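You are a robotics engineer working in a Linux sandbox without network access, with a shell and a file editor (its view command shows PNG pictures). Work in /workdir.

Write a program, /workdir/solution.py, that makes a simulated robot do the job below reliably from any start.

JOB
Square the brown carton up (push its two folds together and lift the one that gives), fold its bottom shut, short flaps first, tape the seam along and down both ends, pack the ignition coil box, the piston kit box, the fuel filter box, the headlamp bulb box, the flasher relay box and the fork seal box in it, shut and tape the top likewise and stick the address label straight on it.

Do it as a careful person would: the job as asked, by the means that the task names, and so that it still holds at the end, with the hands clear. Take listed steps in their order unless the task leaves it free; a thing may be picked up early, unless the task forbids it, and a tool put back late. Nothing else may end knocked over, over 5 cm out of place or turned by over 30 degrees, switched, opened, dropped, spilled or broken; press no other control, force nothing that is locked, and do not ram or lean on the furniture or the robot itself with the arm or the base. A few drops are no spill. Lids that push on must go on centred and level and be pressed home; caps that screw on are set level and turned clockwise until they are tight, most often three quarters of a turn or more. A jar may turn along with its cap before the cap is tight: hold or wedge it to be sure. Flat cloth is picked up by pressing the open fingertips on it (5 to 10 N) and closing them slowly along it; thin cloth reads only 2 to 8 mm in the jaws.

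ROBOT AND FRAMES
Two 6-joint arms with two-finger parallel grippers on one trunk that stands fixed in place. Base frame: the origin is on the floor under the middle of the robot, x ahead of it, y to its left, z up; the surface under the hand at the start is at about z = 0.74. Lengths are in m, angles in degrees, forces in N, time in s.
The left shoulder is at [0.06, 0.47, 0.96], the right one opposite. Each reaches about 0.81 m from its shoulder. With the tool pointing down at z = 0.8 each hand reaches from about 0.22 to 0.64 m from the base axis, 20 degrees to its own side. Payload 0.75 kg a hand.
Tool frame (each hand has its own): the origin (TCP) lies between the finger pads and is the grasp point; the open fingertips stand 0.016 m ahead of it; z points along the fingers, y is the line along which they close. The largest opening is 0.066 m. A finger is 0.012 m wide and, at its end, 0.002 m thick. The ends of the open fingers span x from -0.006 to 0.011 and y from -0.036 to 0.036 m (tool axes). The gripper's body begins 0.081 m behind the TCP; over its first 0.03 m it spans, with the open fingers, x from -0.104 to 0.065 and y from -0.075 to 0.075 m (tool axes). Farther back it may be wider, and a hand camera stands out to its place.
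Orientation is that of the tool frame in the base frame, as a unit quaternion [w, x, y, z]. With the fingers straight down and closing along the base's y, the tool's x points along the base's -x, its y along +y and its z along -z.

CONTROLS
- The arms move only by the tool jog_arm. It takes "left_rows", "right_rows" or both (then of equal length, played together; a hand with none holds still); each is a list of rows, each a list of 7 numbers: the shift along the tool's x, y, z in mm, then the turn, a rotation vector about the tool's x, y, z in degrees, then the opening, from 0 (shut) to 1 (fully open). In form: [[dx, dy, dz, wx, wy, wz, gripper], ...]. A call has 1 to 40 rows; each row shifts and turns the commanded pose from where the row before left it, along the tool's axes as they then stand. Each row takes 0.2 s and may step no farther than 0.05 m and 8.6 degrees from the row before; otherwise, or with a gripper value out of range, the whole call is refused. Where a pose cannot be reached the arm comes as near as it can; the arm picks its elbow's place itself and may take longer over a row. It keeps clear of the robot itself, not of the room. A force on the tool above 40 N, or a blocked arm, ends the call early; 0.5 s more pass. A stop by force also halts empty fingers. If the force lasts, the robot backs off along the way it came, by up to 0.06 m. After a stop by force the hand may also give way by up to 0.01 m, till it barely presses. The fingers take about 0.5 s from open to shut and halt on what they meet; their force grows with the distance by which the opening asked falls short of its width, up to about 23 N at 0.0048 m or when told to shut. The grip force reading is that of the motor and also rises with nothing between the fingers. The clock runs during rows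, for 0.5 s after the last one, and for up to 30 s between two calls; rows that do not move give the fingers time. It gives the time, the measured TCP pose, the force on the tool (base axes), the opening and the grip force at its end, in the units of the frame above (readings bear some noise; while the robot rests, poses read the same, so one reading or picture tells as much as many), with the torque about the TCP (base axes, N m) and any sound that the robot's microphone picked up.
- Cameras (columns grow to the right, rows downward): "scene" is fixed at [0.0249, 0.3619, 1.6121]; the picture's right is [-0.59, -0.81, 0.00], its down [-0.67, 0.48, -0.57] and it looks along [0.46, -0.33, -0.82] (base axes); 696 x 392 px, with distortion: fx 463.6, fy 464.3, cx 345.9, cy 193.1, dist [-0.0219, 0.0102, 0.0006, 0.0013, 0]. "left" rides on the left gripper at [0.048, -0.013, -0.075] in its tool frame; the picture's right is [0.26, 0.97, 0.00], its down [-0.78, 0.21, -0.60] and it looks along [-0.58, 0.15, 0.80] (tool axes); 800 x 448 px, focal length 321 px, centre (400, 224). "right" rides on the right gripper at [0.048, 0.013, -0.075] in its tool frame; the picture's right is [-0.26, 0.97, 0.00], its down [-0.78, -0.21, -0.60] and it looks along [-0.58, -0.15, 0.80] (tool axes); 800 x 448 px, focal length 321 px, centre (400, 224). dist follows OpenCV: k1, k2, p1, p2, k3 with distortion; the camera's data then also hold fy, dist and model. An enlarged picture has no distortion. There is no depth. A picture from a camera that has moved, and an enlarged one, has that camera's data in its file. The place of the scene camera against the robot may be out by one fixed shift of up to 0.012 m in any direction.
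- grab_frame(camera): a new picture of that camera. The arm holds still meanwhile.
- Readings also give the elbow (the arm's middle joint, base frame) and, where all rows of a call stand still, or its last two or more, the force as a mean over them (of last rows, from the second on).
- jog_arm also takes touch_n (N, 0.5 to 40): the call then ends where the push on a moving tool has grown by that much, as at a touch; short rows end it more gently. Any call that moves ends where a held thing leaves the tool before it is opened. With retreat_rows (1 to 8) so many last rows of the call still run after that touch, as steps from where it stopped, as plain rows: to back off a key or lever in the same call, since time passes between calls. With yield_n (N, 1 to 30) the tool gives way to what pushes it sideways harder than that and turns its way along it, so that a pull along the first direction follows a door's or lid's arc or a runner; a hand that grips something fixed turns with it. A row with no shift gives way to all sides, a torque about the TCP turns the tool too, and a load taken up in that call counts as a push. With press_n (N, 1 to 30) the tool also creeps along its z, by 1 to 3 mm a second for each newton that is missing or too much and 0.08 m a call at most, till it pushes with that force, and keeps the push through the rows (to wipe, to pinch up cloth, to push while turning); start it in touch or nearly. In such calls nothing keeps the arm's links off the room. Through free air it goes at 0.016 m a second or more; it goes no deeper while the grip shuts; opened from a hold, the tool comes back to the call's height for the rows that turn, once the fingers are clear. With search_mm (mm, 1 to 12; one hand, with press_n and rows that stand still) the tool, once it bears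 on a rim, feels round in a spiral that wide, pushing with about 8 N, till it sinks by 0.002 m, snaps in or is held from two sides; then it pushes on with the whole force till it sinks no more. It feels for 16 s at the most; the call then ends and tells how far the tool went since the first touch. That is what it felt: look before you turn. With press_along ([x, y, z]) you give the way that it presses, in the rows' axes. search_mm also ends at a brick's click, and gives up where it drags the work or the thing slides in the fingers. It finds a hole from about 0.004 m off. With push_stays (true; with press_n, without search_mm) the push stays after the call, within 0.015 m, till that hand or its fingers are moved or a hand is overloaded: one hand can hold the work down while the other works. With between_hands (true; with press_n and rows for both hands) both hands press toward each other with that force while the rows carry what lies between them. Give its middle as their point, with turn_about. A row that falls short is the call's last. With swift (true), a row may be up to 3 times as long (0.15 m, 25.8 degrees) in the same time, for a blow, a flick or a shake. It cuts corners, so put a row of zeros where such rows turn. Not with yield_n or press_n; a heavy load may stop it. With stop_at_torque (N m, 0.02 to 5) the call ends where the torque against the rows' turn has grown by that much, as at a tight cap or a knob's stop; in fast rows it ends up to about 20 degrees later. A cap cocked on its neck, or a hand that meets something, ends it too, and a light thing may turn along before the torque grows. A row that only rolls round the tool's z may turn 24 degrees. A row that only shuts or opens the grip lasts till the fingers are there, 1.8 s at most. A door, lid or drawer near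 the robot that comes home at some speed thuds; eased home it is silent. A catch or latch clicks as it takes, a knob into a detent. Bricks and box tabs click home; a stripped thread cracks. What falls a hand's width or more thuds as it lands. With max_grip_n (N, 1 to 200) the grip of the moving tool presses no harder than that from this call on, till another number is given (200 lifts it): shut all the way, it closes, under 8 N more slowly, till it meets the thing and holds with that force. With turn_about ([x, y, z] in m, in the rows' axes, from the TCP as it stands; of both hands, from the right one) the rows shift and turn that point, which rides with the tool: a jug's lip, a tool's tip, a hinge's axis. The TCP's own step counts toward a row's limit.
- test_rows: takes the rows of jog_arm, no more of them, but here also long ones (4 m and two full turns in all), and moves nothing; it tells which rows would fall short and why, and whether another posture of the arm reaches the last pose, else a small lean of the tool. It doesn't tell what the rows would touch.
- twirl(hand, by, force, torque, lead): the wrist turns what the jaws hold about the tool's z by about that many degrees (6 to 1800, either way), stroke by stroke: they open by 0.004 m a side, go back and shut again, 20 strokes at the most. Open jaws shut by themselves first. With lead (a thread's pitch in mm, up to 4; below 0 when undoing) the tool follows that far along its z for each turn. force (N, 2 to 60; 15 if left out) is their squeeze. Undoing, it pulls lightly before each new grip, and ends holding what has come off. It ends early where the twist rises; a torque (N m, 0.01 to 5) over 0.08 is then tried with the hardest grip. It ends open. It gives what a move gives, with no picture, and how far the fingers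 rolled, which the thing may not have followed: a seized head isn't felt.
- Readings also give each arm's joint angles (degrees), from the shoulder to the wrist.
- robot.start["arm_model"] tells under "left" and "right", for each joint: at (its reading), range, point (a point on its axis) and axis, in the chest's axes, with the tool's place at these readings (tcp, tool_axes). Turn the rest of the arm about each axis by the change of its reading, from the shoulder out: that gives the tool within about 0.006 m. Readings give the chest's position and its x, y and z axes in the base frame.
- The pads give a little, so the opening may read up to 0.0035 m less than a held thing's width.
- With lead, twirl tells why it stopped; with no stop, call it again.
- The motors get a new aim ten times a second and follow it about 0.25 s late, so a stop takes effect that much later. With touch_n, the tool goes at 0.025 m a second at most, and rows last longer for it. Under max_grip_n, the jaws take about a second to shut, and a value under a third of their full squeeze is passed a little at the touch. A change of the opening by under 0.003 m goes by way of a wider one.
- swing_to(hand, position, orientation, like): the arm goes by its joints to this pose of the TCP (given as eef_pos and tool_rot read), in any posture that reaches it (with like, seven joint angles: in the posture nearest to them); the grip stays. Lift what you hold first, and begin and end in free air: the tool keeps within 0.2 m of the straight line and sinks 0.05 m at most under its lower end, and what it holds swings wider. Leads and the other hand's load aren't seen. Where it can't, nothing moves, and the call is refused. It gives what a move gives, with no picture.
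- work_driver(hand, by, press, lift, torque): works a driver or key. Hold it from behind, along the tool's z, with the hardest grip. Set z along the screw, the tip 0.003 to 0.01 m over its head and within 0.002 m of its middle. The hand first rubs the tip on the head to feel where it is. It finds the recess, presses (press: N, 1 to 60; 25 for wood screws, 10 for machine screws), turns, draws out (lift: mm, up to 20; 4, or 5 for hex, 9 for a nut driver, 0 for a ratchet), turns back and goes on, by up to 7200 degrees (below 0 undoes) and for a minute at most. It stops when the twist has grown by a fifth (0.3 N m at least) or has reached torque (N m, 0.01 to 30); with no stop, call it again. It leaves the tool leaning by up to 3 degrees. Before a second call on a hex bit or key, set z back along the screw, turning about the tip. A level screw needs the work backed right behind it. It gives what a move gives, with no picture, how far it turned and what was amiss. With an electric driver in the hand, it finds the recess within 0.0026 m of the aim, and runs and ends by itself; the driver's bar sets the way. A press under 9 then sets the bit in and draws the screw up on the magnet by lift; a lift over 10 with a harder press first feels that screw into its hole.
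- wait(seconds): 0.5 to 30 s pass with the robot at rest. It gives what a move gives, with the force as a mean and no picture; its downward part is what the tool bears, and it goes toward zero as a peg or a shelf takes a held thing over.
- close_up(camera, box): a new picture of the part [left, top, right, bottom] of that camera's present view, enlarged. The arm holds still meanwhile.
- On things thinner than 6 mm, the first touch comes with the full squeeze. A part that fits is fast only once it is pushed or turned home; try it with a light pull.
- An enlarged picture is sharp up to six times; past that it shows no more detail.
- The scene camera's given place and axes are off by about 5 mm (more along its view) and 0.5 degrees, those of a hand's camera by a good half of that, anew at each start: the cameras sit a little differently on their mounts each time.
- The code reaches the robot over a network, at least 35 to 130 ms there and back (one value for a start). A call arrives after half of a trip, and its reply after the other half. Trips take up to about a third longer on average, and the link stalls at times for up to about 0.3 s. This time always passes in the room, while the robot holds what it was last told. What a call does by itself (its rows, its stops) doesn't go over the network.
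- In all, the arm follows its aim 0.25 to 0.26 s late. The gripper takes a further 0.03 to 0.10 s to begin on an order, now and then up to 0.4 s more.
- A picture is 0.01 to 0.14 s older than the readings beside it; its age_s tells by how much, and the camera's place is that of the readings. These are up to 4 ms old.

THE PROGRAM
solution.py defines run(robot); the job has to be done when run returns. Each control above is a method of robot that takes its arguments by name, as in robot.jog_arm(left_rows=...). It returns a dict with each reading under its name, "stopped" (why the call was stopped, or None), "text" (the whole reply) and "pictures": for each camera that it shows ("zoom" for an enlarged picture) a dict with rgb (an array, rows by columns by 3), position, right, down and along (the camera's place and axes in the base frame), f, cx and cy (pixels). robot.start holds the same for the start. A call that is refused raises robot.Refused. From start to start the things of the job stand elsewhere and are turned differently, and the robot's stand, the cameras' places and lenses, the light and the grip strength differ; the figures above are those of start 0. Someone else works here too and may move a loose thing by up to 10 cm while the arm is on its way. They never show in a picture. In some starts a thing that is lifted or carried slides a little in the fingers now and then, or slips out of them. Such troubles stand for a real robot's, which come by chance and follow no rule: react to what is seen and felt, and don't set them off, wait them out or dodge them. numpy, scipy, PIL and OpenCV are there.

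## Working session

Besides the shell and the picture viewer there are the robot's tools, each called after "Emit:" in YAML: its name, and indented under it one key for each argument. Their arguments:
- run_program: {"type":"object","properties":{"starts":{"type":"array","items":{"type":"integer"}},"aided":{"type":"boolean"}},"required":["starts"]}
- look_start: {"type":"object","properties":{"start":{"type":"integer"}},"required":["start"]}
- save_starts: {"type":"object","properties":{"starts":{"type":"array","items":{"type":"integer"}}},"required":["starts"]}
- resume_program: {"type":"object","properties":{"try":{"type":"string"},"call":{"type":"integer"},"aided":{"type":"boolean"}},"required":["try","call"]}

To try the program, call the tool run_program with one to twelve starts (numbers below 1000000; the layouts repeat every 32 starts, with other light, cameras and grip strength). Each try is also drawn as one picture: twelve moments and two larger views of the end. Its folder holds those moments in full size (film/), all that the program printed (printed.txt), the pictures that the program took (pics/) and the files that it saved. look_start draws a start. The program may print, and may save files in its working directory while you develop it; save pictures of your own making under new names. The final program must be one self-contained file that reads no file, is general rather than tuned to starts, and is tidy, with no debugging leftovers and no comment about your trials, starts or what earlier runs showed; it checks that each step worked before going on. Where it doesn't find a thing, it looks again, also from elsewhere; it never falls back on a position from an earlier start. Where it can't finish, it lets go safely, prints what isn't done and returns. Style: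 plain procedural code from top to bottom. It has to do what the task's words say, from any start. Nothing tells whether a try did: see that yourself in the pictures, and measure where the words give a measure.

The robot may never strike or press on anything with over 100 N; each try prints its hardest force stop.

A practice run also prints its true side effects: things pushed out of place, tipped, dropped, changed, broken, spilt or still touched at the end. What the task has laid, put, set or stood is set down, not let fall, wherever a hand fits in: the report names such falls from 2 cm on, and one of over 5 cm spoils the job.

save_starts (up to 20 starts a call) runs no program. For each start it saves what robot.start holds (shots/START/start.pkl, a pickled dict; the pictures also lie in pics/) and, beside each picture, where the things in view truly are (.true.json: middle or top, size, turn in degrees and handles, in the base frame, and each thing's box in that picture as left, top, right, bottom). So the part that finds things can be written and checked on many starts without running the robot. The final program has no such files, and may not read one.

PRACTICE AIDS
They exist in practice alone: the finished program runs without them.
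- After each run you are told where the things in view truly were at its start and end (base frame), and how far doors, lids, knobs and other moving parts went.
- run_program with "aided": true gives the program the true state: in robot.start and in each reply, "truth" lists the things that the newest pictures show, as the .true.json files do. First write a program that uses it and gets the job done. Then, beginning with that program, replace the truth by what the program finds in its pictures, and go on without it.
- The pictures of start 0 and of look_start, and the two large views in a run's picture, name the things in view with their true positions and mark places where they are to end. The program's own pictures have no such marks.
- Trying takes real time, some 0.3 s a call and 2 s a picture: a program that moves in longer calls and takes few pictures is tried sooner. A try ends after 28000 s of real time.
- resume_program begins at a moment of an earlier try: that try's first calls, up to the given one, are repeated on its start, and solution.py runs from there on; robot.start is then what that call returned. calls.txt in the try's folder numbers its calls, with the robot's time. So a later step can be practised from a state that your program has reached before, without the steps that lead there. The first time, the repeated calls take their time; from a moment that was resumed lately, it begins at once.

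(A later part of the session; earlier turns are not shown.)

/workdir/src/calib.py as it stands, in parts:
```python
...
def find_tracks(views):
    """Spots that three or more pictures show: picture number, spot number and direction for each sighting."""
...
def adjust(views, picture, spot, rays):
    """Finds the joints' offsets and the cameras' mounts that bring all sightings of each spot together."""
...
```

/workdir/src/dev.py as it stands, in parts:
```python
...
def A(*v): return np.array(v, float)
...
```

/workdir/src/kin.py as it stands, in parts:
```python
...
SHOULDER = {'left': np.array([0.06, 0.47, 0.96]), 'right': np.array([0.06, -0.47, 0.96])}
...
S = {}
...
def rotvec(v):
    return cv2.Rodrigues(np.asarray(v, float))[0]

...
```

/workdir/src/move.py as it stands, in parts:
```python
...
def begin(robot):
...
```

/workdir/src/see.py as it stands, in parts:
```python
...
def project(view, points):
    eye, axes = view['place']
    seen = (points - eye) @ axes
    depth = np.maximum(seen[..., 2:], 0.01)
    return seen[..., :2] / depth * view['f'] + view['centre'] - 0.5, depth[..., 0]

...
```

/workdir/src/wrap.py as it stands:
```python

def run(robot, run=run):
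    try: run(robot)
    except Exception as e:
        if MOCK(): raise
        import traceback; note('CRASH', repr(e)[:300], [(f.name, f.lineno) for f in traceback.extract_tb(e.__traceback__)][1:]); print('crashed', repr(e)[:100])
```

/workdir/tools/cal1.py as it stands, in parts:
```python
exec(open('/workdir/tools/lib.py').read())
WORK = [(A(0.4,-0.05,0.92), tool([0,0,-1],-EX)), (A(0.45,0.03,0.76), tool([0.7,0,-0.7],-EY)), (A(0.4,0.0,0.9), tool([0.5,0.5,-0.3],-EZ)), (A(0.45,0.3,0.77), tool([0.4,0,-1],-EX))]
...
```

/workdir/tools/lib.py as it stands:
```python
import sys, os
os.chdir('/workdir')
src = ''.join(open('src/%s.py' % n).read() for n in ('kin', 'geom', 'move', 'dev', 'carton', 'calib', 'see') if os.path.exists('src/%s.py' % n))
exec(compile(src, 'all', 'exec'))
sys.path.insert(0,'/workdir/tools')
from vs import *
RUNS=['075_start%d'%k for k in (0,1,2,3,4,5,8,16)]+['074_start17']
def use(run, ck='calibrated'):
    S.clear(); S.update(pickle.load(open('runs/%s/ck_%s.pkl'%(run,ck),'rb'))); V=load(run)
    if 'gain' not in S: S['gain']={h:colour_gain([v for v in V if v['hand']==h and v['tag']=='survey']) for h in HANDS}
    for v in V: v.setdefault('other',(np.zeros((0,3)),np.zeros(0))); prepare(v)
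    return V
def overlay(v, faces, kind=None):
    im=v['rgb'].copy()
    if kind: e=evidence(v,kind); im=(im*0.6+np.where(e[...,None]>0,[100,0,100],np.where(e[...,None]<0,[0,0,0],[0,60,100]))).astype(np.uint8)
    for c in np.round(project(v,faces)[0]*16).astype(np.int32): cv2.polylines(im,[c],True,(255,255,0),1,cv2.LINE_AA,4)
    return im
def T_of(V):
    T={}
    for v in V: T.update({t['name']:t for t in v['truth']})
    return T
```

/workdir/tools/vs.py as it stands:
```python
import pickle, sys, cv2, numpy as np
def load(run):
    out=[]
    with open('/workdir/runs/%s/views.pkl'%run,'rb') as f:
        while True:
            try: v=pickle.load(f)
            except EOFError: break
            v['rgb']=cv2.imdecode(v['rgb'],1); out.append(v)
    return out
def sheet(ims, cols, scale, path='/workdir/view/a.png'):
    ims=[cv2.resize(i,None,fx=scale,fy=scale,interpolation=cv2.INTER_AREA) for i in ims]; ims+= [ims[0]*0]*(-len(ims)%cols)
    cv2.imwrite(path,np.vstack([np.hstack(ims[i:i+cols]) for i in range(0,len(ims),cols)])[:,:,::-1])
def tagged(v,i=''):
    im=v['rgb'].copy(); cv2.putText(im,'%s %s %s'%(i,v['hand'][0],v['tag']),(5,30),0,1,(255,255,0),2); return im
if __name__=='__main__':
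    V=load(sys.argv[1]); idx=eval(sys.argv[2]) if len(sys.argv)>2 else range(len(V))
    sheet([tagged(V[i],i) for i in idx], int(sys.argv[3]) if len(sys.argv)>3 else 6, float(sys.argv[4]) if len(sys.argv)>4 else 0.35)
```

View /workdir/view/a.png

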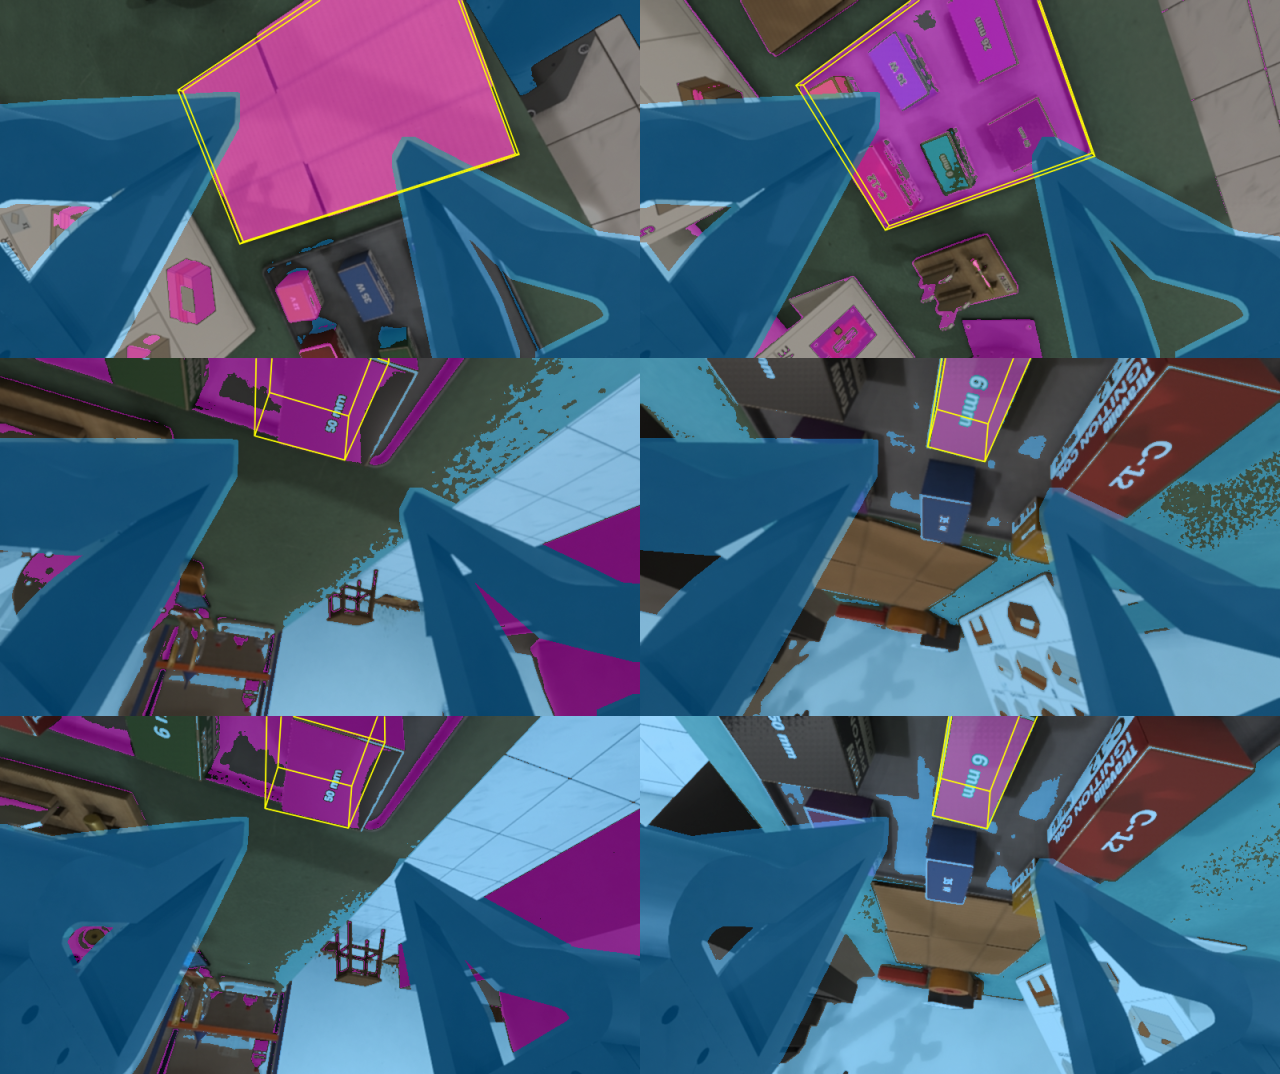

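```bash
cd /workdir && cat > /tmp/c.py <<'EOF'
exec(open('/workdir/tools/lib.py').read())
ims=[]
def crop(v,t,im=None):
    u=project(v,A(*t['centre']))[0]; d=project(v,A(*t['centre']))[1]; s=0.11*321/d/200
    M=np.array([[s,0,u[0]-100*s],[0,s,max(u[1],100*s*0.7)-100*s]]); return cv2.warpAffine(v['rgb'] if im is None else im,M,(200,200),flags=cv2.INTER_CUBIC|cv2.WARP_INVERSE_MAP)
rows=[[],[],[],[],[]]
for run in RUNS:
    V=use(run); T=T_of(V[:31]); n='piston kit box'; hv=[v for v in V if v['tag']==n][0]
    rows[0].append(crop(V[0],T[n])); rows[1].append(crop(V[30],T[n])); rows[2].append(crop(hv,T_of([hv])[n]))
    n='flasher relay box'; rows[3].append(crop(V[30],T[n])); rows[4].append(crop(V[30],T[n],overlay(V[30],np.zeros((0,4,3)),'yellow')))
sheet(sum(rows,[]),9,0.9)
EOF
python3 /tmp/c.py
cat > /tmp/b.py <<'EOF'
exec(open('/workdir/tools/lib.py').read().replace("exec(compile(src","""src=src.replace("np.tile([0.001] * 3 + [0.003] * 3, count)])","np.tile([0.001] * 3 + [0.003] * 3, count), [BS]*6+[BR]*6])").replace("            centres[i], axes[i] = c + x[own:own + 3], rotvec(x[own + 3:own + 6]) @ C","            b=len(x)-12+arm//4; sh=SHOULDER[v['hand']]; G=rotvec(x[b+6:b+9]); centres[i], axes[i] = sh+G@(c-sh) + x[own:own + 3]+x[b:b+3], rotvec(x[own + 3:own + 6]) @G@ C; rates[i,:3,b:b+3]=np.eye(3); rates[i,3:,b+6:b+9]=np.eye(3); rates[i,:3,b+6:b+9]=np.cross(np.eye(3),c-sh).T")
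exec(compile(src"""))
for run in RUNS[-1:]+RUNS[:3]:
    V=use(run)[:24]; Tk=find_tracks(V); st=pickle.load(open('shots/%s/start.pkl'%run.split('start')[1],'rb'))
    for BS,BR in ((1e-5,1e-5),(0.005,1e-5),(0.005,0.01)):
        class R_: start=st
        clear=S['clear']; begin(R_); S['clear']=clear
        adjust(V,*Tk); x=S['ba']['x']; r=x[24:-12].reshape(-1,6); P=S['ba']['points'][S['ba']['good']]
        print(run,BS,BR,'chi %.1f'%((r/([.001]*3+[.003]*3))**2).sum(),'base',(x[-12:-6]*1e3).round(1),np.degrees(x[-6:]).round(2),'sd',(np.sqrt(np.diag(S['ba']['cov']))[-12:-9]*1e3).round(1),'pts',(np.median(P,0)*1e3).round(1))
EOF
python3 /tmp/b.py
```

```text
074_start17 1e-05 1e-05 chi 17.9 base [-0.  0. -0.  0. -0.  0.] [-0. -0.  0.  0.  0. -0.] sd [0. 0. 0.] pts [756.2 -10.2 889.2]
074_start17 0.005 1e-05 chi 15.2 base [-0.9  1.3 -0.3  1.  -1.5  0.3] [ 0. -0.  0. -0.  0. -0.] sd [3.2 2.9 2.7] pts [757.1  -9.  887.6]
074_start17 0.005 0.01 chi 6.8 base [-0.6  1.3 -0.4  0.6 -1.5  0.5] [ 0.04 -0.24  0.05  0.05  0.23 -0.19] sd [3.2 2.9 3.5] pts [757.   -8.1 887.5]
075_start0 1e-05 1e-05 chi 21.7 base [-0.  0. -0.  0. -0.  0.] [-0. -0.  0.  0.  0. -0.] sd [0. 0. 0.] pts [777.5  70.6 886.2]
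075_start0 0.005 1e-05 chi 9.0 base [-0.7  3.   0.1  0.7 -3.7 -0. ] [-0. -0.  0.  0.  0. -0.] sd [3.2 3.  2.9] pts [779.2  73.  883.5]
075_start0 0.005 0.01 chi 10.3 base [-0.4  2.8  0.3  0.4 -3.6 -0.2] [-0.1   0.    0.24  0.06 -0.01 -0.39] sd [3.2 3.  3.5] pts [779.3  72.9 883.6]
075_start1 1e-05 1e-05 chi 9.6 base [-0. -0.  0.  0.  0. -0.] [ 0. -0. -0. -0.  0.  0.] sd [0. 0. 0.] pts [748.3  81.9 878.1]
075_start1 0.005 1e-05 chi 8.4 base [-0.8 -1.7  0.1  0.9  1.4 -0. ] [ 0. -0. -0. -0.  0.  0.] sd [3.3 3.  2.9] pts [746.9  82.5 878.6]
075_start1 0.005 0.01 chi 6.3 base [-0.6 -1.6 -0.2  0.6  1.4  0.3] [ 0.11 -0.13 -0.22 -0.06  0.12  0.06] sd [3.3 3.  3.6] pts [747.1  82.  878.7]
075_start2 1e-05 1e-05 chi 7.6 base [-0. -0. -0.  0.  0.  0.] [-0.  0. -0.  0. -0.  0.] sd [0. 0. 0.] pts [783.2  79.5 868. ]
075_start2 0.005 1e-05 chi 7.4 base [-0.2 -0.9 -0.1  0.2  0.8  0.1] [-0.  0. -0.  0. -0.  0.] sd [3.  2.9 2.7] pts [782.5  79.9 868.7]
075_start2 0.005 0.01 chi 7.3 base [-0.1 -1.  -0.   0.2  0.8  0. ] [-0.04  0.02 -0.09  0.04 -0.02  0.04] sd [3.1 2.9 3.5] pts [782.   80.  867.9]
```

View /workdir/view/a.png

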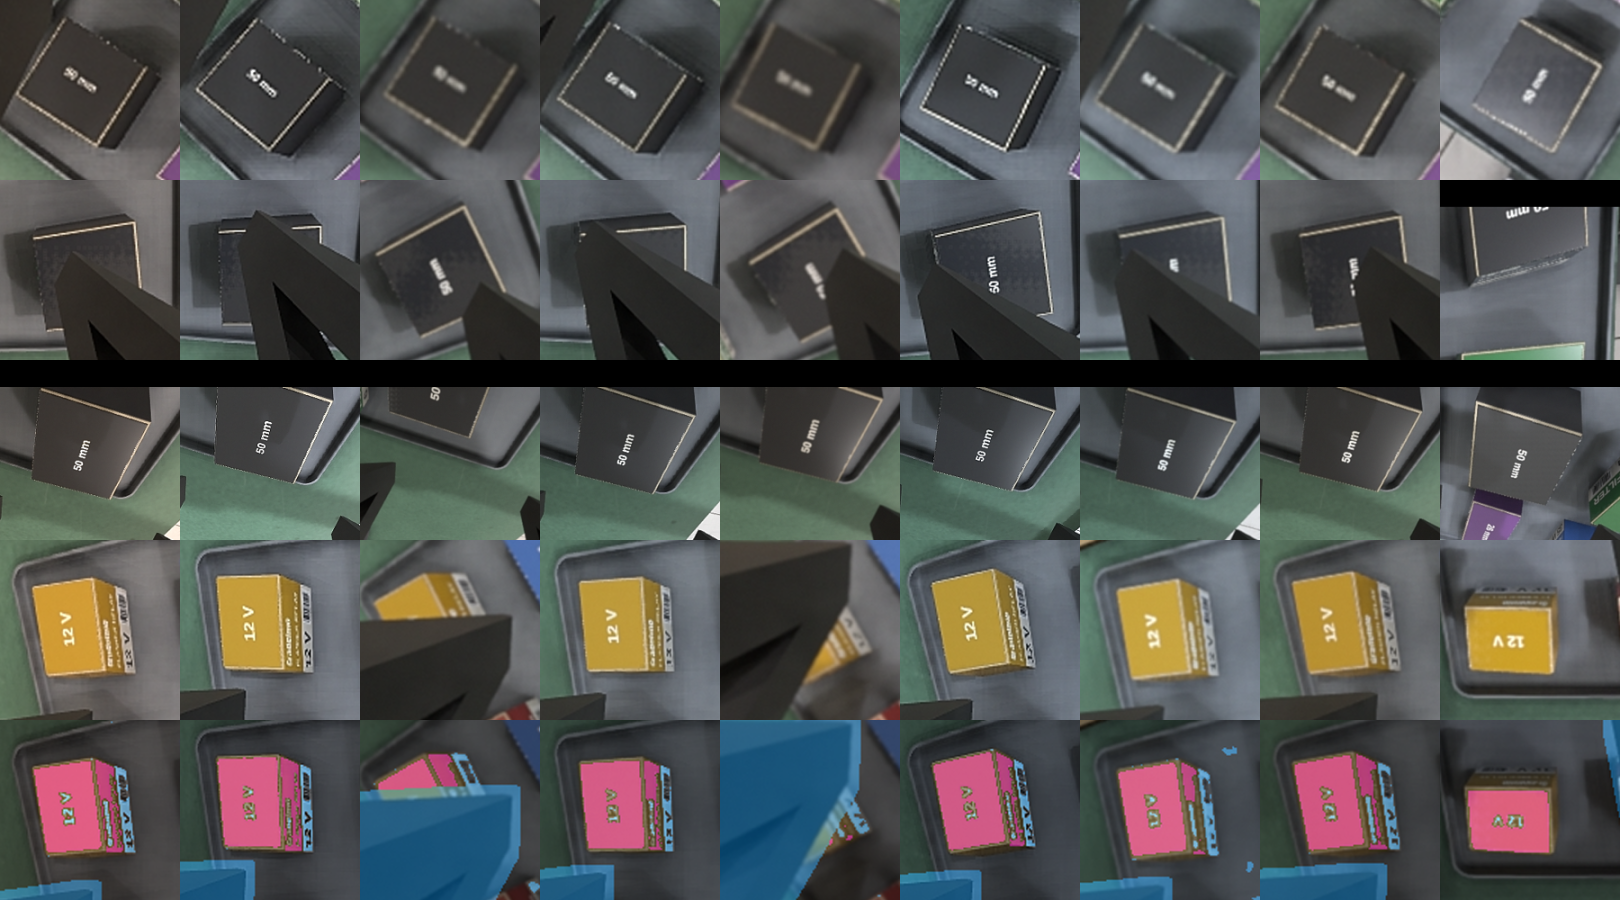

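```bash
cd /workdir && ls && wc -l src/*.py && cat tools/mk.sh && cat src/see.py
```

```text
exp
old
pics
runs
shots
solution.py
src
start0
tools
view
   25 src/base0.py
  129 src/calib.py
   68 src/carton.py
   88 src/dev.py
   11 src/geom.py
   87 src/kin.py
   50 src/label.py
  271 src/move.py
   55 src/pack.py
  130 src/see.py
   41 src/see0.py
   81 src/shut.py
  145 src/tape.py
    6 src/wrap.py
 1187 total
#!/bin/bash
cd /workdir; cat src/kin.py src/geom.py src/move.py src/dev.py src/carton.py src/calib.py ${SEE:-src/see0.py} $(ls src/open.py src/shut.py src/tape.py src/pack.py src/label.py 2>/dev/null) "$@" src/wrap.py > solution.py; python3 -c "import ast;ast.parse(open('solution.py').read())"

TABLE_COLOUR = np.array([90, 120, 100])

def colour_gain(views):
    """What takes a camera's brightness and colour cast away, judged by the green of the table."""
    pixels = np.vstack([v['rgb'][::6, ::6] for v in views])
    hue, saturation, value = cv2.split(cv2.cvtColor(pixels.astype(np.float32) / 255, cv2.COLOR_RGB2HSV))
    return TABLE_COLOUR / np.median(pixels[(np.abs(hue - 140) < 45) & (saturation > 0.12) & (value > 0.2)], axis=0)

def project(view, points):
    eye, axes = view['place']
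    seen = (points - eye) @ axes
    depth = np.maximum(seen[..., 2:], 0.01)
    return seen[..., :2] / depth * view['f'] + view['centre'] - 0.5, depth[..., 0]

def prepare(view):
    """Adds the camera's place, the colours and what the robot itself leaves free to a view."""
    view['place'] = camera_place(view)
    rgb = cv2.GaussianBlur((view['rgb'] * S['gain'][view['hand']] / 255).astype(np.float32), (0, 0), 0.7)
    view['hsv'] = cv2.split(cv2.cvtColor(rgb, cv2.COLOR_RGB2HSV))
    view['free'] = S['clear'][view['hand']].copy() if view['opening'] > 0.06 else (view['hsv'][2] > 0.3).astype(np.uint8)
    for pixel, depth, radius in zip(*project(view, view['other'][0]), view['other'][1]):
        if depth > radius * 1.5:
            cv2.circle(view['free'], pixel.astype(int).tolist(), int(view['f'] * radius / depth * 1.2), 0, -1)
    return view

def tinted(view, hue, width, least, most=1.0):
    h, s, v = view['hsv']
    return (np.abs((h - hue + 180) % 360 - 180) < width) & (s > least) & (s <= most) & (v > 0.1)

def evidence(view, kind):
    """Per pixel: 1 where it has the colour of the kind of thing, -1 where it is surely something else, 0 where that cannot be told."""
    _, s, v = view['hsv']
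    table, white, dark = tinted(view, 145, 40, 0.12), (s < 0.25) & (v > 0.55), v < 0.2
    if kind == 'card':
        yes, unknown = tinted(view, 33, 22, 0.22), dark
    elif kind == 'tray':
        yes, unknown = ~table & ~tinted(view, 33, 15, 0.25, 0.6) & ~white, tinted(view, 130, 20, 0.36)
    elif kind == 'white':
        yes, unknown = white, False
    elif kind == 'black':
        yes, unknown = (s < 0.3) & ~table & (v < 0.31), white
    elif kind == 'green':
        yes, unknown = tinted(view, 130, 20, 0.33), white | tinted(view, 130, 12, 0.2)
    else:
        yes, unknown = tinted(view, {'red': 2, 'yellow': 44, 'blue': 218, 'purple': 278}[kind], 16, 0.55 if kind == 'yellow' else 0.28), white
    return np.where(yes, 1, np.where(unknown, 0, -1)).astype(np.float32) * view['free']

def edges(view):
    grey = np.log(view['hsv'][2] + 0.05)
    slope = np.hypot(cv2.Sobel(grey, cv2.CV_32F, 1, 0), cv2.Sobel(grey, cv2.CV_32F, 0, 1))
    return cv2.GaussianBlur(np.minimum(slope / 0.6, 1), (0, 0), 1.2) * view['free']

def drawn(view, faces):
    mask = np.zeros(view['free'].shape, np.uint8)
    for corners in np.round(project(view, faces)[0] * 16).astype(np.int32):
        cv2.fillConvexPoly(mask, corners, 1, shift=4)
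    return mask

def outline(face, count=24):
    return np.linspace(face, np.roll(face, -1, axis=0), count, endpoint=False)

def sampled(view, image, points):
    pixels, depth = project(view, points)
    return cv2.remap(image, pixels.astype(np.float32), None, cv2.INTER_LINEAR) * (depth > 0.03)

def fit(views, kind, shape, start, steps, spread=np.inf, edge_weight=0.0):
    """Moves the shape's faces till they cover the thing's colour in all views; gives the numbers and how well it agrees (0 to 1)."""
    views = [v for v in views if project(v, shape(start))[1].min() > 0.02]
    maps = [(v, evidence(v, kind), edges(v) if edge_weight else None) for v in views]

    def score(x):
        faces, total = shape(x), -100 * (((x - start) / spread) ** 2).sum()
        for view, colour, edge in maps:
            mask = drawn(view, faces)
            total += cv2.mean(colour, mask)[0] * cv2.countNonZero(mask)
            if edge_weight:
                total += edge_weight * sampled(view, edge, outline(faces[0])).mean() * cv2.arcLength(project(view, faces[0])[0].astype(np.float32), True)
        return total

    x = np.array(start, float)
    best = score(x)
    for size in (1, 0.5, 0.25, 0.12, 0.06, 0.03):
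        for _ in range(12):
            before = best
            for step in np.diag(steps) * size:
                for trial in (x + step, x - step):
                    value = score(trial)
                    if value > best:
                        x, best = trial, value
                        break
            if best == before:
                break
    return x, agreement([(colour, drawn(view, shape(x))) for view, colour, _ in maps])

def agreement(pairs):
    """The lesser of the shares of pixels that are right inside the drawn shapes and right in a band round them."""
    bands = [(colour, mask, cv2.dilate(mask, np.ones((21, 21))) - cv2.dilate(mask, np.ones((5, 5)))) for colour, mask in pairs]
    inside, outside = (np.concatenate([band[0][band[k] > 0] for band in bands] + [np.repeat([-sign], 100)]) * sign for k, sign in ((1, 1), (2, -1)))
    return min((inside > 0).sum() / (inside != 0).sum(), (outside > 0).sum() / (outside != 0).sum())

def search(views, kind, shape, height, around, within, edge_weight=0.0):
    """The place and turn, within a distance round a point, at which the shape's top best matches the views laid over each other."""
    cell = 0.0025
    size = int(np.linalg.norm(shape(np.zeros(3))[..., :2], axis=-1).max() / cell) + 7
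    way = np.arange(-int(within / cell) - size, int(within / cell) + size + 1) * cell
    grid = np.stack(np.broadcast_arrays(around[0] + way, around[1] + way[:, None], height), axis=-1)
    weights = [sampled(v, v['free'].astype(np.float32), grid) * (np.abs(v['place'][0][2] - height) / np.linalg.norm(grid - v['place'][0], axis=-1) ** 3) ** 2 for v in views]
    laid = lambda images: (sum(w * sampled(v, image, grid) for v, w, image in zip(views, weights, images)) / (sum(weights) + 1)).astype(np.float32)
    colour, edge = laid([evidence(v, kind) for v in views]), laid([edges(v) for v in views])
    found = []
    for yaw in range(0, 360, 5):
        mask = np.zeros((2 * size + 1,) * 2, np.uint8)
        for corners in np.round((shape([0, 0, yaw])[..., :2] / cell + size) * 16).astype(np.int32):
            cv2.fillConvexPoly(mask, corners, 1, shift=4)
        band, line = cv2.dilate(mask, np.ones((11, 11))) - mask, mask - cv2.erode(mask, np.ones((3, 3)))
        match = cv2.matchTemplate(colour, (mask / mask.sum() - 0.6 * band / band.sum()).astype(np.float32), cv2.TM_CCORR)
        match += edge_weight * cv2.matchTemplate(edge, (line / line.sum() - mask / mask.sum()).astype(np.float32), cv2.TM_CCORR)
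        _, value, _, (column, row) = cv2.minMaxLoc(match)
        found.append((value, *grid[row + size, column + size, :2], yaw))
    return np.array(max(found)[1:])

def block(low, high):
    """The faces of a block, its top first."""
    corners = np.array([[(low, high)[k >> axis & 1][axis] for axis in range(3)] for k in range(8)], float)
    return corners[[[4, 5, 7, 6], [0, 1, 5, 4], [1, 3, 7, 5], [3, 2, 6, 7], [2, 0, 4, 6], [0, 1, 3, 2]]]

def lying(faces):
    """The shape of a thing that lies at x, y, turned by an angle."""
    return lambda x: faces @ turned(EZ, x[2]).T + [x[0], x[1], 0]
```

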